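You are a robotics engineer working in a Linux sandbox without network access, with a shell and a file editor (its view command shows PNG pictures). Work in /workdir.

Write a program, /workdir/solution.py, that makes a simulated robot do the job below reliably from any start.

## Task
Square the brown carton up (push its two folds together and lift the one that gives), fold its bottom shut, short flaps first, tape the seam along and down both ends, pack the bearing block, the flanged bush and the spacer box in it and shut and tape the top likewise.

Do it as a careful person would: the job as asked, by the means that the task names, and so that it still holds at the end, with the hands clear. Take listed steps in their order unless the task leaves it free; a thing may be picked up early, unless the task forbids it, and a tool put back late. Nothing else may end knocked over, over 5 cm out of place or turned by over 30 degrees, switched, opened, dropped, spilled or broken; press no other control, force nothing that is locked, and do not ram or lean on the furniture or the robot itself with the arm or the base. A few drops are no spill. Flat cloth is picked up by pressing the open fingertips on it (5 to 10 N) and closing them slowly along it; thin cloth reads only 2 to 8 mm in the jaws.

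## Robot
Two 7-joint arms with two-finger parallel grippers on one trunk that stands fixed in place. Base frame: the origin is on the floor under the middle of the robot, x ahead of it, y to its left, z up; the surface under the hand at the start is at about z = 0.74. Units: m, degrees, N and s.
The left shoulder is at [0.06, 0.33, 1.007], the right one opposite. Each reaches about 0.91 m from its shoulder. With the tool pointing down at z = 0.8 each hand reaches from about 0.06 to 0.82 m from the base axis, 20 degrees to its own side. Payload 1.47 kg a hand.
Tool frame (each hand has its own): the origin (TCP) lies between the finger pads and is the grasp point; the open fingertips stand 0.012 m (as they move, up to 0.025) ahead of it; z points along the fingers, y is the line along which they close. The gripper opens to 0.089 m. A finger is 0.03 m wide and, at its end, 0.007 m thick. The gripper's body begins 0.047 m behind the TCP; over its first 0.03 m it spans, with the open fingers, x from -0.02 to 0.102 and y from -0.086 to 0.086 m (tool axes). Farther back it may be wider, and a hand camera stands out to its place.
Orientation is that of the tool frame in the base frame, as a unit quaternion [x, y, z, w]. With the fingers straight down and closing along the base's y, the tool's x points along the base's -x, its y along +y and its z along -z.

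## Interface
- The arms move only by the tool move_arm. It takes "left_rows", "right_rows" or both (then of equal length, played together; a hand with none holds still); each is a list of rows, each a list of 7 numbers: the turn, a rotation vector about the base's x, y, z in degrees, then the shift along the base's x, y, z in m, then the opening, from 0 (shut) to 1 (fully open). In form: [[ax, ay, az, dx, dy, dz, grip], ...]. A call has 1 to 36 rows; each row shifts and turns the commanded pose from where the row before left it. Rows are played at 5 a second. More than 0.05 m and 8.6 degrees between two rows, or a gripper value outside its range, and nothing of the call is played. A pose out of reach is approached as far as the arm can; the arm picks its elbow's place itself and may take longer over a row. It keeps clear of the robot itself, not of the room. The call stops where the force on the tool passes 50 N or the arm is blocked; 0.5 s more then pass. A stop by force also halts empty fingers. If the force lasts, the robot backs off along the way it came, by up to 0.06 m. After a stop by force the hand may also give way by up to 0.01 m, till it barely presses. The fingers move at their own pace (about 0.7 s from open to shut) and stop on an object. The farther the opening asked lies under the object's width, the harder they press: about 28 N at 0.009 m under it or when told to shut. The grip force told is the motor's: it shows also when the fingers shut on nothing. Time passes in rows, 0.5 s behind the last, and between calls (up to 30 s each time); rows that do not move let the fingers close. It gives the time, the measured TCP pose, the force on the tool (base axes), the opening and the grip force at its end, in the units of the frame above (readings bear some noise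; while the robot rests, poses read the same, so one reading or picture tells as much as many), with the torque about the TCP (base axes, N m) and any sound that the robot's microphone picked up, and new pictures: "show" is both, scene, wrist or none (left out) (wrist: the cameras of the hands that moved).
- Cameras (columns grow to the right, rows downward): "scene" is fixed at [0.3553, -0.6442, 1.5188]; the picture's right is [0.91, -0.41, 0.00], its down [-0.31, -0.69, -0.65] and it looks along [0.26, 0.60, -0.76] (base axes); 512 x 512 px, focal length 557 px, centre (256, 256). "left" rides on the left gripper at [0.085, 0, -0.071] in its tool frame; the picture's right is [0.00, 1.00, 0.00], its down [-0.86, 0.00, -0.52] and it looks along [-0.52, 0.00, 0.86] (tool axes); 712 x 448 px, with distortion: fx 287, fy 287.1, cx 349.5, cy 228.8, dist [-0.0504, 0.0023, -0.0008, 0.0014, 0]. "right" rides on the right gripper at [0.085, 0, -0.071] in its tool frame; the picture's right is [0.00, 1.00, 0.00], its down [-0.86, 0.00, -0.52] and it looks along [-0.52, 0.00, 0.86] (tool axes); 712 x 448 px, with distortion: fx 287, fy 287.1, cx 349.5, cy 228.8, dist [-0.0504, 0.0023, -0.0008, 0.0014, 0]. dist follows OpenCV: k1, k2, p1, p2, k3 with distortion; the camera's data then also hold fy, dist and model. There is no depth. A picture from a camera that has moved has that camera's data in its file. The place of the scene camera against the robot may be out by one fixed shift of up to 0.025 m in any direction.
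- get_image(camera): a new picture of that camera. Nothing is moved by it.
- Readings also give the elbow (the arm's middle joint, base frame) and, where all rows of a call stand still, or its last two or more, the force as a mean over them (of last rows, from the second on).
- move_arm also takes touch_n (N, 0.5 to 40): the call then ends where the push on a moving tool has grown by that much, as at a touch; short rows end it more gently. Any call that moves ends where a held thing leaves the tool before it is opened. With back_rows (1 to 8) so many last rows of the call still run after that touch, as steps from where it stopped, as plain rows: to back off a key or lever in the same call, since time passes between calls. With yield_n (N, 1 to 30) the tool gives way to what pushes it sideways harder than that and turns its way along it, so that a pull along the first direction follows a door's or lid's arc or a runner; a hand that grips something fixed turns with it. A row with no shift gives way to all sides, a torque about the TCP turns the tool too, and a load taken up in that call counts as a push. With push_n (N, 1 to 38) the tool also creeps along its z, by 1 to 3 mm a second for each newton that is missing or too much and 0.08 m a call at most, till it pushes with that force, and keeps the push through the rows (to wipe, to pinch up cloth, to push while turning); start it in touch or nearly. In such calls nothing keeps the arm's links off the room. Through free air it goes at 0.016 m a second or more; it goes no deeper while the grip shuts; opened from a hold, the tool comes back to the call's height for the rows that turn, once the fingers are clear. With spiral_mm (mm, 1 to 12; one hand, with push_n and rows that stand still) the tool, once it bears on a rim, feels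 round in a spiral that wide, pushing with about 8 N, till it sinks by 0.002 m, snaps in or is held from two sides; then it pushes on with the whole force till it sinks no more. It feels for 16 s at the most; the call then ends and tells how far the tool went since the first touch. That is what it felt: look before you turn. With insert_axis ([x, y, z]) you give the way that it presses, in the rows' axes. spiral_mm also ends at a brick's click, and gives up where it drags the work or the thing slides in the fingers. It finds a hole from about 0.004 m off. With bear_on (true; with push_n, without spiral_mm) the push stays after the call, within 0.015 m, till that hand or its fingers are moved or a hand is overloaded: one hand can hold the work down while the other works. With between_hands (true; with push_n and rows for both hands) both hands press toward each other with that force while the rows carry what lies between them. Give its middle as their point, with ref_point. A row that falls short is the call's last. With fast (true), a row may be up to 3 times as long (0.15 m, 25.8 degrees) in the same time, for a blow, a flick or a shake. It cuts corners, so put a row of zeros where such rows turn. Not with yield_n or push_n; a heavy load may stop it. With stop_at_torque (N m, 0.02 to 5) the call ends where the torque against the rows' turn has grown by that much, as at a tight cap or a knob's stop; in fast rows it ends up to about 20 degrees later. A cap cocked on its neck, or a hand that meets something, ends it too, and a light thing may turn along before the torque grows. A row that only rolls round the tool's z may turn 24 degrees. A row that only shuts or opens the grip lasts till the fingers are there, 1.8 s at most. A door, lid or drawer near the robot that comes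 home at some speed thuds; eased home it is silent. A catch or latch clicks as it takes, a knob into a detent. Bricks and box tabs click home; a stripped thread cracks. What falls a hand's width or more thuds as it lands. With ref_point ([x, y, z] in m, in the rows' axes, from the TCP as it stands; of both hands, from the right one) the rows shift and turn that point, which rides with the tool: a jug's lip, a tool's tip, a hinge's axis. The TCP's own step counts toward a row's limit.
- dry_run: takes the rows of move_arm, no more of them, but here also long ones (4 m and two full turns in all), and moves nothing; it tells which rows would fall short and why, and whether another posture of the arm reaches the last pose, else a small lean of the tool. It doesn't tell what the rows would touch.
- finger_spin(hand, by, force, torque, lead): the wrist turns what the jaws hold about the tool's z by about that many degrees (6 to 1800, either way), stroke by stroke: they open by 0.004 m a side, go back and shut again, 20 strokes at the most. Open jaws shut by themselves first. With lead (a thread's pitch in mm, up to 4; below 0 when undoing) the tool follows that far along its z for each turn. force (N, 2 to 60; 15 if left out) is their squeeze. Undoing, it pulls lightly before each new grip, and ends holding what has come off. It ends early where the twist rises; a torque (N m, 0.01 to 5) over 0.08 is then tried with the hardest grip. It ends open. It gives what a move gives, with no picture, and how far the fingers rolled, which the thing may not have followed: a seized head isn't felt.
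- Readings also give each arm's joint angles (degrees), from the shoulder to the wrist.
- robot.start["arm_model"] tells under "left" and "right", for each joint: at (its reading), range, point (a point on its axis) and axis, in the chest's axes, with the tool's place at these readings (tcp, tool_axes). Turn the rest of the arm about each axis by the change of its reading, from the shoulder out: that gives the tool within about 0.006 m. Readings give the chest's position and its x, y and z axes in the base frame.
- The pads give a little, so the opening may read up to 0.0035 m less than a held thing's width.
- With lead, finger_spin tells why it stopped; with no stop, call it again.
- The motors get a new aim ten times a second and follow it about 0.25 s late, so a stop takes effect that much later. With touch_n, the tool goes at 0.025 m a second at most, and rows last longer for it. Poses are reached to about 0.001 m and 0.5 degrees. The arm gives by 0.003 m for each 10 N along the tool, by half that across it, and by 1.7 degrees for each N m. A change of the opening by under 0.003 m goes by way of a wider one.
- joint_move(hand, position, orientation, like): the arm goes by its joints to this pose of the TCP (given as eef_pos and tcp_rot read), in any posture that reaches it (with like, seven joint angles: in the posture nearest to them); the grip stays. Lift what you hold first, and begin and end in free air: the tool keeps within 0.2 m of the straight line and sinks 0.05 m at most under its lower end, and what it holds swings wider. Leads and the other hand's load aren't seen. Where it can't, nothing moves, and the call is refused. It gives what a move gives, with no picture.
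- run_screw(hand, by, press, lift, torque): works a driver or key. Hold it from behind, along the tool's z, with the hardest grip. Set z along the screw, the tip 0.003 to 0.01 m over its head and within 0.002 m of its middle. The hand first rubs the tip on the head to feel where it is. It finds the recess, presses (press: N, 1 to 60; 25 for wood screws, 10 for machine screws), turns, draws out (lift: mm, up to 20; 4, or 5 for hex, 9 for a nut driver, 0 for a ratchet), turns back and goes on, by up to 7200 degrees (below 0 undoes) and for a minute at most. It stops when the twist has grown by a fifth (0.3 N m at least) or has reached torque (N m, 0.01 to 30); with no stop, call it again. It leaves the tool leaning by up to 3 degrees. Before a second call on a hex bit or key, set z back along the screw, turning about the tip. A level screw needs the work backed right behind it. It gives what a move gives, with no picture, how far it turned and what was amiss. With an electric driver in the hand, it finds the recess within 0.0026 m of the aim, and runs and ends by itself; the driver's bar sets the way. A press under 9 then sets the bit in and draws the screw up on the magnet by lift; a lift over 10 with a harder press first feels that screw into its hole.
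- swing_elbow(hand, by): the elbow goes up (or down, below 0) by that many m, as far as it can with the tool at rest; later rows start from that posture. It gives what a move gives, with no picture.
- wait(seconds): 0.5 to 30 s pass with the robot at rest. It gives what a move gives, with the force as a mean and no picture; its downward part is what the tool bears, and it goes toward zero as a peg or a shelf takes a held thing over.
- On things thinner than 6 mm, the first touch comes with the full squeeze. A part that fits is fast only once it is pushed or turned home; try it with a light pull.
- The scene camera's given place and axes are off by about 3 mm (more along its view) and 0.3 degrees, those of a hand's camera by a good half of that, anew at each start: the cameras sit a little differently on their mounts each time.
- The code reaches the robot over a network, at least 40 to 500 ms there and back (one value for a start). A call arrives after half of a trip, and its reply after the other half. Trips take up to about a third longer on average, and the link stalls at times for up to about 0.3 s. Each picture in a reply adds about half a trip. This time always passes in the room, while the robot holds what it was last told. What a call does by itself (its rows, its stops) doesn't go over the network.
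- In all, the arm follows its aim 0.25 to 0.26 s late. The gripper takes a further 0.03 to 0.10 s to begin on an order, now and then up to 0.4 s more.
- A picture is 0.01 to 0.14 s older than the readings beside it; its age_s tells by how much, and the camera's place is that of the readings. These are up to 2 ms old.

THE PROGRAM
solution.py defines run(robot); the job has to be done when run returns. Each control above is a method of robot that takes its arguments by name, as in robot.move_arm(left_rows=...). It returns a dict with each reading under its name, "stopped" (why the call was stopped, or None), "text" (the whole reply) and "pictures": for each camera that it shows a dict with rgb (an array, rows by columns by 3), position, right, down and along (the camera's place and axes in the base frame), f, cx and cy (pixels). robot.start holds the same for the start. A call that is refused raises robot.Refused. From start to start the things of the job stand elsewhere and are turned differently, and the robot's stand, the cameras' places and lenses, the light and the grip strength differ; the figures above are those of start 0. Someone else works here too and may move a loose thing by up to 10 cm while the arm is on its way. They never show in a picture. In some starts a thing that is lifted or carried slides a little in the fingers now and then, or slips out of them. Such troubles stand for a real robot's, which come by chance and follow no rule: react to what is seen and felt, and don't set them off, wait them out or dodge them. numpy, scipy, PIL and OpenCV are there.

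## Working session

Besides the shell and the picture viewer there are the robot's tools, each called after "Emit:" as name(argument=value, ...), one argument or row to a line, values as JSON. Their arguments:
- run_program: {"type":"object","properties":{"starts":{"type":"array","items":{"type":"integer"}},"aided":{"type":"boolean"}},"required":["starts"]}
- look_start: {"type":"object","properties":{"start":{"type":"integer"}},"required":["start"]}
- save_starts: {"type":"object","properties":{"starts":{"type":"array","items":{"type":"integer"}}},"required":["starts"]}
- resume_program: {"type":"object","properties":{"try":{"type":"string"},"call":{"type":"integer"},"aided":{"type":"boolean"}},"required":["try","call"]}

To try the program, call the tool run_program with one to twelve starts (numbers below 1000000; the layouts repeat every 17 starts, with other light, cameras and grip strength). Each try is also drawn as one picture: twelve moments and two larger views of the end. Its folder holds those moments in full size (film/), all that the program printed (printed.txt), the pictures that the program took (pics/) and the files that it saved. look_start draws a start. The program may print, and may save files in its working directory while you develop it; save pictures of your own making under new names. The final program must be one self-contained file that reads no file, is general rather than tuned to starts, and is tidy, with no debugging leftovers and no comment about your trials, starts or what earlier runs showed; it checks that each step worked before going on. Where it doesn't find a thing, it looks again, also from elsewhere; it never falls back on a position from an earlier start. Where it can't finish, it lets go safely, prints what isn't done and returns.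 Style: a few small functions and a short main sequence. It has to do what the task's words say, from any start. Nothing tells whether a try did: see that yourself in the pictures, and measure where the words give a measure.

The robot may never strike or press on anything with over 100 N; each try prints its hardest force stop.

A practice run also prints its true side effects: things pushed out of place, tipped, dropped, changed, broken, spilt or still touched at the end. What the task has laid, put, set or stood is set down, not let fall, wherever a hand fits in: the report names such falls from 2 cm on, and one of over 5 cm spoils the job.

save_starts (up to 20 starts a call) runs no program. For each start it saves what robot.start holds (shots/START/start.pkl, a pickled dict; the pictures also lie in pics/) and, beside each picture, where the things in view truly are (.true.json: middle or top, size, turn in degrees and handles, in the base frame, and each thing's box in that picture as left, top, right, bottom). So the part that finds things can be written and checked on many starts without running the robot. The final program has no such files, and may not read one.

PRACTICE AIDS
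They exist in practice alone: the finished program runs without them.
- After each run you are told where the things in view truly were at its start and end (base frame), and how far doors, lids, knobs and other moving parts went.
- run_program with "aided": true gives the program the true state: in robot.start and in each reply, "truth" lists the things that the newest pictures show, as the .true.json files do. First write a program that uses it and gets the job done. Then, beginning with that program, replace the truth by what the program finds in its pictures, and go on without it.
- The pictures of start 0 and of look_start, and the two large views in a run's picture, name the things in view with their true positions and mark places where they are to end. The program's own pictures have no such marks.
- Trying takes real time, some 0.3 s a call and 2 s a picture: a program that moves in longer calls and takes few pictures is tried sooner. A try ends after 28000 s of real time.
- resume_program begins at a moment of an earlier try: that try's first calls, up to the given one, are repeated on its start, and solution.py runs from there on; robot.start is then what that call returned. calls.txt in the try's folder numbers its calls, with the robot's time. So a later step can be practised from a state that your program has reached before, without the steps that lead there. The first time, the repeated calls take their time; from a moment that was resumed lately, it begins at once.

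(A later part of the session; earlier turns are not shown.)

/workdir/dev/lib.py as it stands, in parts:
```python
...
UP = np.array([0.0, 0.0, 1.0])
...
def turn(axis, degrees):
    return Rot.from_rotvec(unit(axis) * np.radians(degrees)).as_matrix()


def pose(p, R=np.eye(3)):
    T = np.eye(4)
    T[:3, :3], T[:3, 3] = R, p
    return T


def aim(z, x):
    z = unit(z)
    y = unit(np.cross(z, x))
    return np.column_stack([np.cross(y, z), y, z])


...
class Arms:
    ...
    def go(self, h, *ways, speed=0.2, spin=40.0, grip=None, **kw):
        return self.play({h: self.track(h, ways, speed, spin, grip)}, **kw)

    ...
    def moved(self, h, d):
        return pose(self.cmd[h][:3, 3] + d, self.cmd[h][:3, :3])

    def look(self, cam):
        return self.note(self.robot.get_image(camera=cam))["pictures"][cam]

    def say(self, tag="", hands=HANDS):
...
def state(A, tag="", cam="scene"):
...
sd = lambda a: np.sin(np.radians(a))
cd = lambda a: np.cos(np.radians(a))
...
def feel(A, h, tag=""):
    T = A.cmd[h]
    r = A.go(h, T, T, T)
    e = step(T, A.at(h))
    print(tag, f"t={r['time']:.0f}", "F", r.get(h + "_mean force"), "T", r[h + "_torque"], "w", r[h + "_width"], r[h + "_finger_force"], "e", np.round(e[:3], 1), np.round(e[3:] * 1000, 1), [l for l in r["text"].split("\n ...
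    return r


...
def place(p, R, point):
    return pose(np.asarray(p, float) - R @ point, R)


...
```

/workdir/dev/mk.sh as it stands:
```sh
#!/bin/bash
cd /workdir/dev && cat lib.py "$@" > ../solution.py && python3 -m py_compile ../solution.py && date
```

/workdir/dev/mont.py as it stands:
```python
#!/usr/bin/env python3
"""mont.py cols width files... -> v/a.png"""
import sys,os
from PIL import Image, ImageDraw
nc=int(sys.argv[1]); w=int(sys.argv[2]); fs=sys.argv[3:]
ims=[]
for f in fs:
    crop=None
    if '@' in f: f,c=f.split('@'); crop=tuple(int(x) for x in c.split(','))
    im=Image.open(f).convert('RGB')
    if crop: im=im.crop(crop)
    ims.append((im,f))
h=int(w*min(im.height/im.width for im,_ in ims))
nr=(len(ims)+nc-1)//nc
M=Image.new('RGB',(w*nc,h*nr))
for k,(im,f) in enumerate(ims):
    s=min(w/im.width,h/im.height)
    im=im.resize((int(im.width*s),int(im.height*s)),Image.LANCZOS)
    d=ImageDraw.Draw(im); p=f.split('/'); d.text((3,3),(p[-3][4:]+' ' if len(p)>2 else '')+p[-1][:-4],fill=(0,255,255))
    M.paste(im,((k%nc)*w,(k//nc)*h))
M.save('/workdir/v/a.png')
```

Emit:
resume_program(
  try="012_start5",
  call=34,
  aided=true,
)

```text
start 5: the program crashed; ended at 123 s after 30 calls; force stops 1, the hardest at 57 N; side effects: carton right is still touched; picture: runs/013_start5/film.png
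truly, at the start (base frame, m): brown carton middle [0.63, 0.005, 0.742], turned -90.0 degrees; bearing block middle [0.682, 0.145, 0.753], turned 7.0 degrees; brown carton inside top [0.585, 0.005, 0.818], turned -90.0 degrees; flanged bush middle [0.753, 0.316, 0.755], turned 25.0 degrees; spacer box middle [0.827, 0.238, 0.755], turned -4.0 degrees; brown carton back bottom flap middle [0.541, -0.145, 0.751], turned to 0.0 degrees (shut 90.0, open 0.0); brown carton right bottom flap middle [0.545, -0.17, 0.744], turned to -0.0 degrees (shut 90.0, open 0.0); brown carton front bottom flap middle [0.541, 0.005, 0.742], turned to 0.0 degrees (shut 90.0, open 0.0); brown carton left bottom flap middle [0.545, 0.03, 0.748], turned to 0.0 degrees (shut 90.0, open 0.0); brown carton back wall middle [0.63, -0.145, 0.751], turned to 178.0 degrees (shut 90.0, open 0.0); brown carton right wall middle [0.63, -0.17, 0.744], turned to 2.0 degrees (shut 90.0, open 0.0); brown carton left wall middle [0.63, 0.03, 0.748], turned to 2.0 degrees (shut 90.0, open 0.0); brown carton back top flap middle [0.719, -0.145, 0.751], turned to 0.0 degrees (shut 90.0, open 0.0); brown carton front top flap middle [0.719, 0.005, 0.742], turned to 0.0 degrees (shut 90.0, open 0.0); brown carton left top flap middle [0.715, 0.03, 0.748], turned to 0.0 degrees (shut 90.0, open 0.0); red tape gun middle [0.634, -0.406, 0.769], turned 10.0 degrees
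truly, at the end (base frame, m): brown carton middle [0.582, 0.017, 0.742], turned -90.0 degrees; bearing block middle [0.5, 0.361, 0.753], turned 7.0 degrees; brown carton inside top [0.537, 0.017, 0.818], turned -90.0 degrees; flanged bush middle [0.753, 0.316, 0.755], turned 25.0 degrees; spacer box middle [0.827, 0.238, 0.755], turned -4.0 degrees; brown carton right wall middle [0.582, -0.032, 0.798], turned to 135.0 degrees (shut 90.0, open 0.0); brown carton right bottom flap middle [0.497, -0.032, 0.798], turned to -0.0 degrees (shut 90.0, open 0.0); brown carton back wall middle [0.582, 0.123, 0.851], turned to 45.0 degrees (shut 90.0, open 0.0); brown carton right top flap middle [0.667, -0.032, 0.798], turned to -0.0 degrees (shut 90.0, open 0.0); brown carton left wall middle [0.582, 0.171, 0.795], turned to 135.0 degrees (shut 90.0, open 0.0); brown carton back bottom flap middle [0.493, 0.123, 0.851], turned to 0.0 degrees (shut 90.0, open 0.0); brown carton left bottom flap middle [0.497, 0.171, 0.795], turned to 0.0 degrees (shut 90.0, open 0.0); brown carton front bottom flap middle [0.493, 0.017, 0.742], turned to 0.1 degrees (shut 90.0, open 0.0); brown carton back top flap middle [0.671, 0.123, 0.851], turned to 0.0 degrees (shut 90.0, open 0.0); brown carton front top flap middle [0.671, 0.017, 0.742], turned to 0.1 degrees (shut 90.0, open 0.0); brown carton left top flap middle [0.667, 0.171, 0.795], turned to 0.0 degrees (shut 90.0, open 0.0)
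truly, parts that move: brown carton back bottom flap turns from 90 (shut) to 0 (open) degrees: 0 at the start, 0 to 0 on the way, 0 at the end; brown carton right bottom flap turns from 90 (shut) to 0 (open) degrees: -0 at the start, -0 to -0 on the way, -0 at the end; brown carton front bottom flap turns from 90 (shut) to 0 (open) degrees: 0 at the start, 0 to 0.2 on the way, 0.1 at the end; brown carton left bottom flap turns from 90 (shut) to 0 (open) degrees: 0 at the start, 0 to 0 on the way, 0 at the end; brown carton back wall turns from 90 (shut) to 0 (open) degrees: 178 at the start, 45 to 178 on the way, 45 at the end; brown carton right wall turns from 90 (shut) to 0 (open) degrees: 2 at the start, 2 to 135 on the way, 135 at the end; brown carton left wall turns from 90 (shut) to 0 (open) degrees: 2 at the start, 2 to 135 on the way, 135 at the end; brown carton back top flap turns from 90 (shut) to 0 (open) degrees: 0 at the start, 0 to 0 on the way, 0 at the end
 -0.0 0.0 0.0 | [0.57, -0.01, 0.742] yaw -90.0 tilt 0 | F [-0.3, 0.1, -0.1] [-1.8, -1.5, 5.2]
 t=105 F [0.99, -1.78, 1.7] T [0.0, -0.04, -0.01] w 0.0534 0.4 e [0.1 0.1 0.1] [-0.7 -0.9  0.8] []
## sweep 40 t=105 walls L/R/B 39.8 39.8 140.2 | bot LRFB 0.0 -0.0 0.1 0.0 | top 0.0 -0.0 0.0 0.0 | [0.569, -0.007, 0.742] yaw -90.0 tilt 0 | F [0.3, 2.2, 4.5] [0.5, -2.0, 1.3]
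 t=112 F [-0.33, -0.34, 3.84] T [0.03, 0.06, -0.11] w 0.0534 0.9 e [ 0.2 -0.1  0.2] [0.  1.1 2.2] []
## sweep 107 t=112 walls L/R/B 107.6 107.6 72.4 | bot LRFB 0.0 -0.0 0.1 0.0 | top 0.0 -0.0 0.1 0.0 | [0.57, -0.009, 0.742] yaw -90.0 tilt 0 | F [0.2, -0.5, 0.4] [0.3, 0.2, 3.3]
## left away t=114 walls L/R/B 107.7 107.7 72.3 | bot LRFB 0.0 -0.0 0.1 0.0 | top 0.0 -0.0 0.1 0.0 | [0.57, -0.009, 0.742] yaw -90.0 tilt 0 | F [0.7, -0.4, -0.4] [-0.2, 0.4, 3.9]
 t=119 F [-1.9, -6.28, 16.78] T [0.07, 0.16, 0.0] w 0.0547 4.7 e [ 0.5 -0.5  0.2] [ 2.7 -1.  12.3] []
## sweep 140 t=119 walls L/R/B 135.0 135.0 45.0 | bot LRFB 0.0 -0.0 0.1 0.0 | top 0.0 -0.0 0.1 0.0 | [0.573, -0.002, 0.742] yaw -90.0 tilt 0 | F [-0.2, -0.6, -0.5] [-1.9, -6.0, 17.5]
   TEXT: stops so far: 1, the hardest at 57 N
   STOP: stopped in row 7 (right hand): the force on the tool passed its limit at 57 N (the readings are from after the stop); the commande
   TEXT: stops so far: 1, the hardest at 57 N
 t=122 F [-0.01, -1.03, 5.57] T [0.05, 0.05, 0.0] w 0.0537 1.7 e [-0.1 -0.1 -0. ] [-0.1  0.   0. ] []
## sweep 170 t=122 walls L/R/B 135.0 135.0 45.0 | bot LRFB 0.0 -0.0 0.1 0.0 | top 0.0 -0.0 0.1 0.0 | [0.582, 0.017, 0.742] yaw -90.0 tilt 0 | F [-0.1, 0.0, -0.5] [0.6, -0.9, 5.7]
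Traceback (most recent call last):
  File "solution.py", line 255, in run
    sweep(170, 140, False); sweep(140, 110, False); sweep(110, 90, False);
    ~~~~~^^^^^^^^^^^^^^^^^
  File "solution.py", line 247, in sweep
    A.play(T); feel(A, "right")
    ~~~~~~^^^
  File "solution.py", line 84, in play
    r = self.note(self.robot.move_arm(**args, **k2))
                  ~~~~~~~~~~~~~~~~~~~^^^^^^^^^^^^^^
Refused: row 1 steps farther than a row can; nothing moved
```

```bash
cd /workdir/runs/013_start5 && head -12 printed.txt | cut -c1-90
```

```text
 t=51 F [0.71, -1.87, 3.81] T [0.01, 0.06, -0.02] w 0.0534 0.8 e [-0.1 -0.3 -0. ] [0.1 0.4
## sweep 75 t=51 walls L/R/B 75.8 75.8 104.2 | bot LRFB 0.0 -0.0 0.1 0.0 | top 0.0 -0.0 0.
 t=56 F [-0.28, -2.45, 1.92] T [0.01, -0.06, 0.04] w 0.0534 0.9 e [-0.   0.1 -0.1] [-0.6 -
## sweep 40 t=56 walls L/R/B 39.9 39.9 140.1 | bot LRFB 0.0 -0.0 0.1 0.0 | top 0.0 -0.0 0.
 t=63 F [0.04, -0.21, 3.51] T [0.05, 0.01, -0.04] w 0.0534 0.4 e [ 0.2 -0.1 -0.1] [-0.2  1
## sweep 107 t=63 walls L/R/B 108.3 108.3 71.7 | bot LRFB 0.0 -0.0 0.2 0.0 | top 0.0 -0.0 
 t=95 F [0.24, -0.43, 3.49] T [0.03, 0.07, -0.02] w 0.0534 0.1 e [ 0.2 -0.1 -0.1] [-0.2  1
 t=99 F [-1.54, -1.51, 4.94] T [0.03, 0.09, 0.04] w 0.0534 1.1 e [ 0.2 -0.1  0.3] [-0.1  1
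## sweep 75 t=99 walls L/R/B 76.7 76.7 103.3 | bot LRFB 0.0 -0.0 0.1 0.0 | top 0.0 -0.0 0.
 t=105 F [0.99, -1.78, 1.7] T [0.0, -0.04, -0.01] w 0.0534 0.4 e [0.1 0.1 0.1] [-0.7 -0.9 
## sweep 40 t=105 walls L/R/B 39.8 39.8 140.2 | bot LRFB 0.0 -0.0 0.1 0.0 | top 0.0 -0.0 0
 t=112 F [-0.33, -0.34, 3.84] T [0.03, 0.06, -0.11] w 0.0534 0.9 e [ 0.2 -0.1  0.2] [0.  1
```

```bash
cd /workdir/dev && cat > e7.py <<'EOF'

def run(robot):
    A = Arms(robot)
    A.grip = dict(left=0.6, right=0.6)
    A.go("right", A.moved("right", [0, -0.006, -0.003])); feel(A, "right")
    A.go("left", A.moved("left", [0, 0.05, 0.05]), grip=0); state(A, "held", "left")
    f = A.truth["brown carton left bottom flap"]; print(f)
    P = np.array(f["pivot"])
    E = np.array([0, 0, 0.0245])
    def at(a, r=0.055, off=0.0):
        yaw = np.interp(a, [0, 90, 170], [-20, 0, 35])
        R = turn(UP, yaw) @ aim([1, 0, -0.1], [0, 1, 0])
        n = np.array([-sd(a), cd(a), 0])
        p = P + r * np.array([-cd(a), -sd(a), 0]) + n * (0.002 + off + 0.015 * abs(n @ R[:, 0]))
        return place(p, R, E)
    A.go("left", pose([-0.05, 0.05, 0.05]) @ at(0, off=0.02), at(0, off=0.02)); A.say(); print(A.last["left_joint angles"])
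    lo = 0
    for top in (40, 90, 90, 120, 140, 160, 172):
        r = A.go("left", *[at(a) for a in np.arange(lo, top + 0.1, 4)], at(top), touch_n=6); feel(A, "left"); state(A, f"at {top}", "left")
        if r["stopped"]:
            top = A.truth["brown carton left bottom flap"]["now"]
        lo = top * 0.3
        A.go("left", *[at(a) for a in np.arange(top, lo, -4)]); state(A, f"back", "left")
        if r["stopped"]:
            break
    A.go("left", A.moved("left", [-0.08, 0, 0.02])); A.look("left")
    A.go("right", A.moved("right", [0, -0.015, 0.012]), speed=0.01); state(A, "released", "left"); A.look("scene")
EOF
./mk.sh e7.py
```

```text
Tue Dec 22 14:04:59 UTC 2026
```

Emit:
resume_program(
  try="012_start5",
  call=36,
  aided=true,
)

```text
start 5: the program ran to its end; ended at 145 s after 45 calls; force stops 0; side effects: none; picture: runs/014_start5/film.png
truly, at the start (base frame, m): brown carton middle [0.63, 0.005, 0.742], turned -90.0 degrees; bearing block middle [0.682, 0.145, 0.753], turned 7.0 degrees; brown carton inside top [0.585, 0.005, 0.818], turned -90.0 degrees; flanged bush middle [0.753, 0.316, 0.755], turned 25.0 degrees; spacer box middle [0.827, 0.238, 0.755], turned -4.0 degrees; brown carton back bottom flap middle [0.541, -0.145, 0.751], turned to 0.0 degrees (shut 90.0, open 0.0); brown carton right bottom flap middle [0.545, -0.17, 0.744], turned to -0.0 degrees (shut 90.0, open 0.0); brown carton front bottom flap middle [0.541, 0.005, 0.742], turned to 0.0 degrees (shut 90.0, open 0.0); brown carton left bottom flap middle [0.545, 0.03, 0.748], turned to 0.0 degrees (shut 90.0, open 0.0); brown carton back wall middle [0.63, -0.145, 0.751], turned to 178.0 degrees (shut 90.0, open 0.0); brown carton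 right wall middle [0.63, -0.17, 0.744], turned to 2.0 degrees (shut 90.0, open 0.0); brown carton left wall middle [0.63, 0.03, 0.748], turned to 2.0 degrees (shut 90.0, open 0.0); brown carton back top flap middle [0.719, -0.145, 0.751], turned to 0.0 degrees (shut 90.0, open 0.0); brown carton front top flap middle [0.719, 0.005, 0.742], turned to 0.0 degrees (shut 90.0, open 0.0); brown carton left top flap middle [0.715, 0.03, 0.748], turned to 0.0 degrees (shut 90.0, open 0.0); red tape gun middle [0.634, -0.406, 0.769], turned 10.0 degrees
truly, at the end (base frame, m): brown carton middle [0.594, -0.003, 0.742], turned -102.0 degrees; bearing block middle [0.5, 0.361, 0.753], turned 7.0 degrees; brown carton inside top [0.551, 0.006, 0.819], turned -102.0 degrees; flanged bush middle [0.753, 0.316, 0.755], turned 25.0 degrees; spacer box middle [0.827, 0.238, 0.755], turned -4.0 degrees; brown carton right wall middle [0.572, -0.108, 0.819], turned to 86.1 degrees (shut 90.0, open 0.0); brown carton right bottom flap middle [0.489, -0.09, 0.819], turned to -0.0 degrees (shut 90.0, open 0.0); brown carton back wall middle [0.593, -0.013, 0.895], turned to 93.9 degrees (shut 90.0, open 0.0); brown carton right top flap middle [0.656, -0.125, 0.818], turned to -0.0 degrees (shut 90.0, open 0.0); brown carton back bottom flap middle [0.506, 0.006, 0.896], turned to 0.0 degrees (shut 90.0, open 0.0); brown carton left bottom flap middle [0.54, 0.077, 0.817], turned to 52.4 degrees (shut 90.0, open 0.0); brown carton front bottom flap middle [0.507, 0.015, 0.742], turned to -0.9 degrees (shut 90.0, open 0.0); brown carton back top flap middle [0.68, -0.031, 0.895], turned to 0.0 degrees (shut 90.0, open 0.0); brown carton left wall middle [0.615, 0.092, 0.819], turned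 to 86.1 degrees (shut 90.0, open 0.0); brown carton front top flap middle [0.681, -0.021, 0.742], turned to 0.5 degrees (shut 90.0, open 0.0); brown carton left top flap middle [0.698, 0.074, 0.818], turned to 0.0 degrees (shut 90.0, open 0.0)
truly, parts that move: brown carton back bottom flap turns from 90 (shut) to 0 (open) degrees: 0 at the start, 0 to 0 on the way, 0 at the end; brown carton right bottom flap turns from 90 (shut) to 0 (open) degrees: -0 at the start, -0 to -0 on the way, -0 at the end; brown carton front bottom flap turns from 90 (shut) to 0 (open) degrees: 0 at the start, -0.9 to 0.1 on the way, -0.9 at the end; brown carton left bottom flap turns from 90 (shut) to 0 (open) degrees: 0 at the start, 0 to 88.9 on the way, 52.4 at the end; brown carton back wall turns from 90 (shut) to 0 (open) degrees: 178 at the start, 68.8 to 178 on the way, 93.9 at the end; brown carton right wall turns from 90 (shut) to 0 (open) degrees: 2 at the start, 2 to 111.2 on the way, 86.1 at the end; brown carton left wall turns from 90 (shut) to 0 (open) degrees: 2 at the start, 2 to 111.2 on the way, 86.1 at the end; brown carton back top flap turns from 90 (shut) to 0 (open) degrees: 0 at the start, 0 to 0 on the way, 0 at the end
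.742] yaw -90.0 tilt 0 | F [-0.9, -0.4, -0.1] [1.1, -1.1, 6.0]
 t=81 F [-1.61, 0.98, -0.45] T [0.01, 0.01, -0.01] w 0.0 20.6 e [ 0.1 -0.2 -0. ] [-0.9 -0.8 -0.2] []
## at 90 t=81 walls L/R/B 88.6 88.6 91.4 | bot LRFB 87.0 -0.0 0.1 0.0 | top 0.0 -0.0 0.1 0.0 | [0.573, -0.01, 0.742] yaw -91.0 tilt 0 | F [-1.4, 1.4, -1.7] [1.2, -0.5, 5.6]
## back t=85 walls L/R/B 88.7 88.7 91.3 | bot LRFB 48.5 -0.0 0.1 0.0 | top 0.0 -0.0 0.1 0.0 | [0.573, -0.009, 0.742] yaw -91.0 tilt 0 | F [0.1, 0.1, 0.9] [1.3, -1.2, 5.1]
 t=92 F [-0.62, -0.09, 0.09] T [0.0, -0.03, -0.01] w 0.0 20.2 e [ 0.1 -0.4 -0.1] [-0.3 -1.5 -0.1] []
## at 120 t=92 walls L/R/B 87.4 87.4 92.6 | bot LRFB 88.5 -0.0 0.1 0.0 | top 0.0 -0.0 0.1 0.0 | [0.593, -0.004, 0.742] yaw -101.0 tilt 0 | F [-1.0, 0.3, -0.5] [1.2, 0.1, 4.4]
## back t=97 walls L/R/B 87.2 87.2 92.8 | bot LRFB 52.9 -0.0 0.1 0.0 | top 0.0 -0.0 0.1 0.0 | [0.594, -0.004, 0.742] yaw -102.0 tilt 0 | F [0.0, -0.3, -0.4] [0.3, -1.7, 6.2]
 t=104 F [-0.02, 0.02, -0.12] T [-0.03, -0.01, -0.01] w 0.0 20.1 e [ 0.1 -0.5 -0.2] [ 0.8 -1.   0.7] []
## at 140 t=104 walls L/R/B 87.2 87.2 92.8 | bot LRFB 52.5 -0.0 0.1 0.0 | top 0.0 -0.0 0.1 0.0 | [0.594, -0.003, 0.742] yaw -102.0 tilt 0 | F [-0.3, 0.9, 0.0] [0.2, -0.8, 6.0]
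## back t=110 walls L/R/B 87.1 87.1 92.9 | bot LRFB 52.5 -0.0 0.1 0.0 | top 0.0 -0.0 0.1 0.0 | [0.594, -0.003, 0.742] yaw -102.0 tilt 0 | F [-0.8, 0.7, -0.5] [0.3, -1.3, 4.5]
 t=118 F [0.11, -0.02, -0.22] T [0.01, -0.04, 0.02] w 0.0 20.4 e [ 0.3 -0.3 -0.1] [ 0.3 -1.   0.7] []
## at 160 t=118 walls L/R/B 87.1 87.1 92.9 | bot LRFB 52.7 -0.0 0.1 0.0 | top 0.0 -0.0 0.0 0.0 | [0.594, -0.003, 0.742] yaw -102.0 tilt 0 | F [0.1, -0.4, 0.1] [0.0, -1.6, 5.6]
## back t=125 walls L/R/B 87.1 87.1 92.9 | bot LRFB 52.7 -0.0 0.1 0.0 | top 0.0 -0.0 0.0 0.0 | [0.594, -0.003, 0.742] yaw -102.0 tilt 0 | F [-0.5, -0.2, -0.4] [0.9, -1.0, 5.1]
 t=133 F [0.13, -0.28, 0.1] T [0.02, 0.01, -0.01] w 0.0 20.1 e [ 0.4 -0.2  0.1] [ 0.8 -1.6  0.2] []
## at 172 t=133 walls L/R/B 87.0 87.0 93.0 | bot LRFB 52.4 -0.0 0.1 0.0 | top 0.0 -0.0 0.0 0.0 | [0.594, -0.003, 0.742] yaw -102.0 tilt 0 | F [-0.5, -0.4, -0.8] [0.3, -0.3, 5.8]
## back t=140 walls L/R/B 87.0 87.0 93.0 | bot LRFB 52.4 -0.0 0.1 0.0 | top 0.0 -0.0 0.0 0.0 | [0.594, -0.003, 0.742] yaw -102.0 tilt 0 | F [-0.3, -0.7, 0.3] [0.5, -1.3, 5.2]
## released t=144 walls L/R/B 86.1 86.1 93.9 | bot LRFB 52.4 -0.0 -0.9 0.0 | top ? -0.0 0.5 0.0 | [0.594, -0.003, 0.742] yaw -102.0 tilt 0 | F [-0.3, -0.2, 1.0] [-0.6, -0.3, -1.0]
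```

```bash
cd /workdir/runs/014_start5 && head -22 printed.txt | cut -c1-100; /workdir/dev/mont.py 2 600 $(ls pics/*.png | tail -5 | sed 2d)
```

```text
 t=51 F [1.45, -0.92, 5.72] T [0.08, 0.0, 0.03] w 0.0536 1.1 e [ 0.2 -0.2 -0. ] [-0.2 -0.1  2.6] []
## held t=52 walls L/R/B 88.7 88.7 91.3 | bot LRFB 0.0 -0.0 ? 0.0 | top 0.0 -0.0 0.1 0.0 | ? | F [0.
{'name': 'brown carton left bottom flap', 'centre': [0.486, 0.091, 0.819], 'handles': [[0.456, 0.09,
 t=58.7 | l p=[0.4451 0.1341 0.8211] e=[-1.  -1.3 -0.3] ea=0.6 F=[0.4, 0.6, 0.8] w=0.0 | r p=[ 0.560
[135.6, -45.3, -126.6, 165.3, 165.9, 89.7, -127.8]
 t=64 F [-1.16, 3.5, 0.17] T [0.02, 0.03, 0.05] w 0.0 22.0 e [ 0.2 -0.5  0.1] [ 1.1  1.4 -1.1] []
## at 40 t=64 walls L/R/B 88.8 88.8 91.2 | bot LRFB 38.9 -0.0 0.1 0.0 | top 0.0 -0.0 0.1 0.0 | [0.56
## back t=66 walls L/R/B 89.1 89.1 90.9 | bot LRFB 18.3 -0.0 0.1 0.0 | top 0.0 -0.0 0.1 0.0 | [0.569
 t=72 F [-2.33, 1.18, 0.02] T [0.0, -0.04, -0.02] w 0.0 20.8 e [ 0.1 -0.3 -0.3] [ 0.4 -0.5 -0.3] []
## at 90 t=72 walls L/R/B 88.6 88.6 91.4 | bot LRFB 88.6 -0.0 0.1 0.0 | top 0.0 -0.0 0.1 0.0 | [0.57
## back t=76 walls L/R/B 88.8 88.8 91.2 | bot LRFB 46.7 -0.0 0.1 0.0 | top 0.0 -0.0 0.1 0.0 | [0.572
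 t=81 F [-1.61, 0.98, -0.45] T [0.01, 0.01, -0.01] w 0.0 20.6 e [ 0.1 -0.2 -0. ] [-0.9 -0.8 -0.2] []
## at 90 t=81 walls L/R/B 88.6 88.6 91.4 | bot LRFB 87.0 -0.0 0.1 0.0 | top 0.0 -0.0 0.1 0.0 | [0.57
## back t=85 walls L/R/B 88.7 88.7 91.3 | bot LRFB 48.5 -0.0 0.1 0.0 | top 0.0 -0.0 0.1 0.0 | [0.573
 t=92 F [-0.62, -0.09, 0.09] T [0.0, -0.03, -0.01] w 0.0 20.2 e [ 0.1 -0.4 -0.1] [-0.3 -1.5 -0.1] []
## at 120 t=92 walls L/R/B 87.4 87.4 92.6 | bot LRFB 88.5 -0.0 0.1 0.0 | top 0.0 -0.0 0.1 0.0 | [0.5
## back t=97 walls L/R/B 87.2 87.2 92.8 | bot LRFB 52.9 -0.0 0.1 0.0 | top 0.0 -0.0 0.1 0.0 | [0.594
 t=104 F [-0.02, 0.02, -0.12] T [-0.03, -0.01, -0.01] w 0.0 20.1 e [ 0.1 -0.5 -0.2] [ 0.8 -1.   0.7]
## at 140 t=104 walls L/R/B 87.2 87.2 92.8 | bot LRFB 52.5 -0.0 0.1 0.0 | top 0.0 -0.0 0.1 0.0 | [0.
## back t=110 walls L/R/B 87.1 87.1 92.9 | bot LRFB 52.5 -0.0 0.1 0.0 | top 0.0 -0.0 0.1 0.0 | [0.59
 t=118 F [0.11, -0.02, -0.22] T [0.01, -0.04, 0.02] w 0.0 20.4 e [ 0.3 -0.3 -0.1] [ 0.3 -1.   0.7] [
## at 160 t=118 walls L/R/B 87.1 87.1 92.9 | bot LRFB 52.7 -0.0 0.1 0.0 | top 0.0 -0.0 0.0 0.0 | [0.
```

View /workdir/v/a.png

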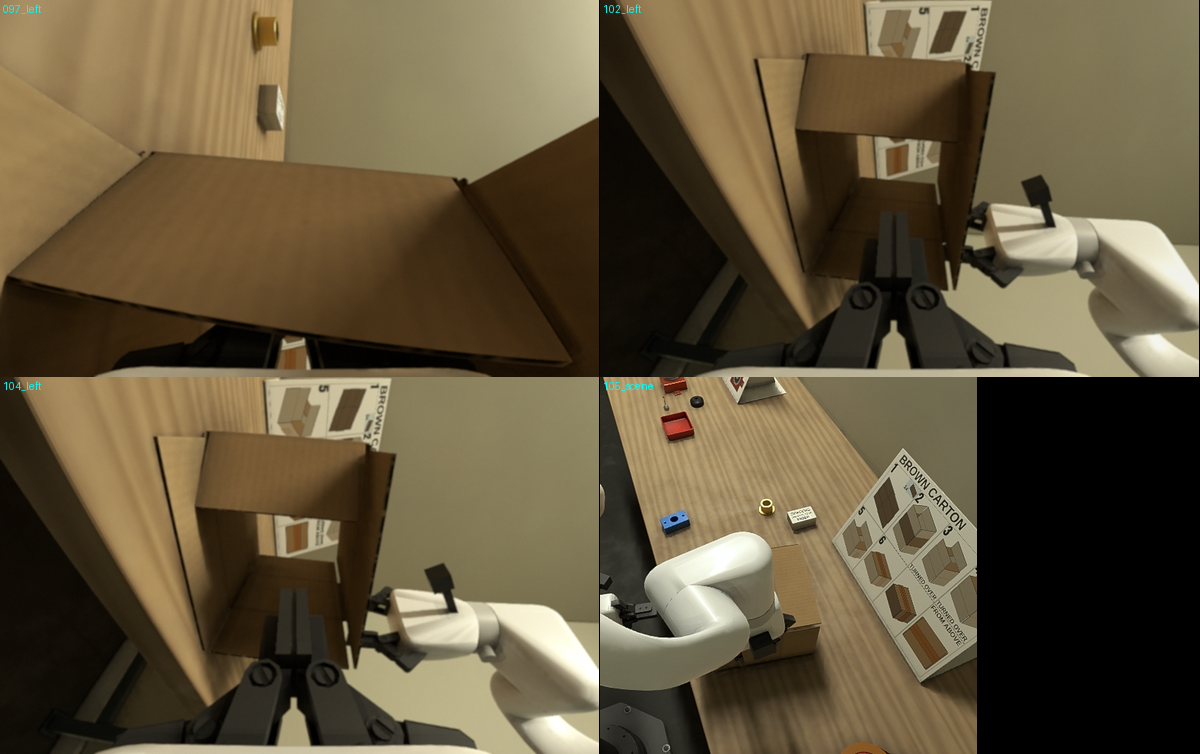

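```bash
cd /workdir; ls; ls dev runs; cat dev/lib.py; cat dev/mk.sh
```

```text
__pycache__
dev
pics
runs
shots
solution.py
start0
v
dev:
e1.py
e2.py
e3.py
e4.py
e5.py
e6.py
e7.py
kin.py
lib.py
mk.sh
mont.py
util.py

runs:
002_start5
003_start0
004_start0
005_start0
006_start0
007_start5
008_start5
009_start5
010_start5
011_start5
012_start5
013_start5
014_start5
import json
import numpy as np
import cv2
from scipy.spatial.transform import Rotation as Rot

HANDS = ("left", "right")
UP = np.array([0.0, 0.0, 1.0])
np.set_printoptions(precision=4, suppress=True, linewidth=200)


def unit(v):
    v = np.asarray(v, float)
    return v / np.linalg.norm(v)


def turn(axis, degrees):
    return Rot.from_rotvec(unit(axis) * np.radians(degrees)).as_matrix()


def pose(p, R=np.eye(3)):
    T = np.eye(4)
    T[:3, :3], T[:3, 3] = R, p
    return T


def aim(z, x):
    z = unit(z)
    y = unit(np.cross(z, x))
    return np.column_stack([np.cross(y, z), y, z])


def down(yaw=0.0):
    return turn(UP, yaw) @ aim([0, 0, -1], [-1, 0, 0])


def step(A, B):
    return np.r_[np.degrees(Rot.from_matrix(B[:3, :3] @ A[:3, :3].T).as_rotvec()), B[:3, 3] - A[:3, 3]]


def between(A, B, s):
    d = step(A, B) * s
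    return pose(A[:3, 3] + d[3:], Rot.from_rotvec(np.radians(d[:3])).as_matrix() @ A[:3, :3])


class Arms:
    def __init__(self, robot):
        self.robot = robot
        self.last = robot.start
        self.cmd = {h: self.at(h) for h in HANDS}
        self.grip = {h: float(np.clip(self.last[h + "_width"] / 0.089, 0, 1)) if self.last[h + "_finger_force"] < 3 else 0.0 for h in HANDS}
        self.truth = {}
        self.note(self.last)

    def note(self, r):
        if "left_eef_pos" in r:
            self.last = r
        t = r.get("truth")
        if t:
            for x in (t["things"] if isinstance(t, dict) else t):
                self.truth[x["name"]] = dict(x, t=self.last["time"])
        return r

    def at(self, h):
        return pose(self.last[h + "_eef_pos"], Rot.from_quat(self.last[h + "_tcp_rot"]).as_matrix())

    def force(self, h):
        return np.array(self.last[h + "_force"])

    def play(self, tracks, **kw):
        """tracks: hand -> list of (pose, grip), one per row"""
        n = max(len(t) for t in tracks.values())
        for i in range(0, n, 36):
            args = {}
            for h, t in tracks.items():
                rows = []
                for k in range(i, min(i + 36, n)):
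                    T, g = t[min(k, len(t) - 1)]
                    rows.append([float(v) for v in step(self.cmd[h], T)] + [float(g)])
                    self.cmd[h], self.grip[h] = T, g
                args[h + "_rows"] = rows
            k2 = dict(kw)
            if i + 36 < n:
                k2.pop("show", None)
            r = self.note(self.robot.move_arm(**args, **k2))
            tail = [l for l in r["text"].split("chest axes")[1].split("\n")[1:] if l and not l.startswith("stopped") and "pics/" not in l]
            if tail:
                print("   TEXT:", " / ".join(tail)[:260])
            if r["stopped"] or "push_n" in kw or "yield_n" in kw or "short" in " ".join(tail):
                for h in HANDS:
                    self.cmd[h] = self.at(h)
            if r["stopped"]:
                print("   STOP:", r["stopped"][:130]) if "as was asked" not in r["stopped"] else None
                break
        return r

    def track(self, h, ways, speed=0.2, spin=40.0, grip=None):
        out, A = [], self.cmd[h]
        g = self.grip[h] if grip is None else grip
        for B in ways:
            d = step(A, B)
            n = int(max(1, np.ceil(np.linalg.norm(d[3:]) / (speed * 0.2) - 1e-6), np.ceil(np.linalg.norm(d[:3]) / (spin * 0.2) - 1e-6)))
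            out += [(between(A, B, (k + 1) / n), g) for k in range(n)]
            A = B
        return out

    def go(self, h, *ways, speed=0.2, spin=40.0, grip=None, **kw):
        return self.play({h: self.track(h, ways, speed, spin, grip)}, **kw)

    def both(self, L, R, speed=0.2, spin=40.0, gl=None, gr=None, **kw):
        return self.play({"left": self.track("left", L, speed, spin, gl), "right": self.track("right", R, speed, spin, gr)}, **kw)

    def jaws(self, h, g, **kw):
        return self.play({h: [(self.cmd[h], g)]}, **kw)

    def moved(self, h, d):
        return pose(self.cmd[h][:3, 3] + d, self.cmd[h][:3, :3])

    def look(self, cam):
        return self.note(self.robot.get_image(camera=cam))["pictures"][cam]

    def say(self, tag="", hands=HANDS):
        r = self.last
        s = f"{tag} t={r['time']:.1f}"
        for h in hands:
            e = step(self.cmd[h], self.at(h))
            s += f" | {h[0]} p={np.array(r[h+'_eef_pos'])} e={np.round(e[3:]*1000,1)} ea={np.linalg.norm(e[:3]):.1f} F={r[h+'_force']} w={r[h+'_width']}"
        print(s)


FL = ["left bottom flap", "right bottom flap", "front bottom flap", "back bottom flap", "left top flap", "right top flap", "front top flap", "back top flap"]


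def state(A, tag="", cam="scene"):
    if cam:
        A.look(cam)
    t = max(x["t"] or 0 for x in A.truth.values())
    def g(n):
        x = A.truth.get("brown carton " + n)
        return "?" if x is None or (x["t"] or 0) < t - 0.3 else f"{x['now']:.1f}"
    c = A.truth.get("brown carton")
    cs = f"{c['centre']} yaw {c['yaw']} tilt {c['tilt']}" if c and (c["t"] or 0) >= t - 0.3 else "?"
    print(f"## {tag} t={t:.0f} walls L/R/B {g('left wall')} {g('right wall')} {g('back wall')} | bot LRFB", *[g(n) for n in FL[:4]], "| top", *[g(n) for n in FL[4:]], "|", cs, "| F", A.last["left_force"], A.last["right_force"])


CAM = pose([0.085, 0, -0.071], aim([-0.5168, 0, 0.8561], [0, 1, 0]))


def cam_pose(p, target, up=(1, 0, 0)):
    """tool pose that puts the hand camera at p, looking at target, with the picture's top towards up"""
    z = unit(np.subtract(target, p))
    return pose(p, aim(z, np.cross(z, up))) @ np.linalg.inv(CAM)


def project(pic, P):
    Q = (np.asarray(P, float) - pic["position"]) @ np.array([pic["right"], pic["down"], pic["along"]]).T
    x, y = Q[..., 0] / Q[..., 2], Q[..., 1] / Q[..., 2]
    if pic.get("dist") is not None:
        k1, k2, p1, p2, k3 = pic["dist"]
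        r = x * x + y * y
        s = 1 + r * (k1 + r * (k2 + r * k3))
        x, y = x * s + 2 * p1 * x * y + p2 * (r + 2 * x * x), y * s + p1 * (r + 2 * y * y) + 2 * p2 * x * y
    return np.stack([pic["f"] * x + pic["cx"], pic.get("fy", pic["f"]) * y + pic["cy"]], -1)


def rays(pic, uv):
    K = np.array([[pic["f"], 0, pic["cx"]], [0, pic.get("fy", pic["f"]), pic["cy"]], [0, 0, 1.0]])
    xy = cv2.undistortPoints(np.asarray(uv, float).reshape(-1, 1, 2), K, np.asarray(pic.get("dist", np.zeros(5)), float))[:, 0]
    return np.c_[xy, np.ones(len(xy))] @ np.array([pic["right"], pic["down"], pic["along"]])


def on_level(pic, uv, z):
    d = rays(pic, uv)
    return pic["position"] + d * ((z - pic["position"][2]) / d[:, 2:])


def jmove(A, h, T, like=None):
    kw = {} if like is None else {"like": [float(v) for v in like]}
    r = A.note(A.robot.joint_move(hand=h, position=[float(v) for v in T[:3, 3]], orientation=[float(v) for v in Rot.from_matrix(T[:3, :3]).as_quat()], **kw))
    A.cmd[h] = T
    if r["stopped"]:
        print("   JSTOP", r["stopped"]); A.cmd[h] = A.at(h)
    return r


sd = lambda a: np.sin(np.radians(a))
cd = lambda a: np.cos(np.radians(a))
inv = np.linalg.inv


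def gun_true(A):
    g = A.truth["red tape gun"]
    return pose(g["centre"], turn(UP, g["yaw"])) @ pose([0.140, -0.0485, 0])


def hold_gun(g=30, front=1):
    return pose([-0.195, 0.0315, 0.004], aim([sd(g), 0, -cd(g)], [1 if front else -1, 0, 0]))


def gun_pose(p, t, al):
    t = unit(t)
    return pose(p, aim(np.cross(UP, t), -UP * cd(al) - t * sd(al)))


def lifted(T, dz):
    return pose([0, 0, dz]) @ T


def feel(A, h, tag=""):
    T = A.cmd[h]
    r = A.go(h, T, T, T)
    e = step(T, A.at(h))
    print(tag, f"t={r['time']:.0f}", "F", r.get(h + "_mean force"), "T", r[h + "_torque"], "w", r[h + "_width"], r[h + "_finger_force"], "e", np.round(e[:3], 1), np.round(e[3:] * 1000, 1), [l for l in r["text"].split("\n") if "sound" in l or "hear" in l])
    return r


def tip_ahead(g):
    return float(np.interp(g, [0, 0.2, 0.5, 0.65, 0.8, 1], [0.0245, 0.0252, 0.0237, 0.0216, 0.0185, 0.0126]))


def place(p, R, point):
    return pose(np.asarray(p, float) - R @ point, R)


def inward(side, tilt):
    """tool leaning outward by tilt, camera toward the middle; side +1 left, -1 right"""
    return aim([0, -side * sd(tilt), -cd(tilt)], [0, -side * cd(tilt), sd(tilt)])
#!/bin/bash
cd /workdir/dev && cat lib.py "$@" > ../solution.py && python3 -m py_compile ../solution.py && date
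```

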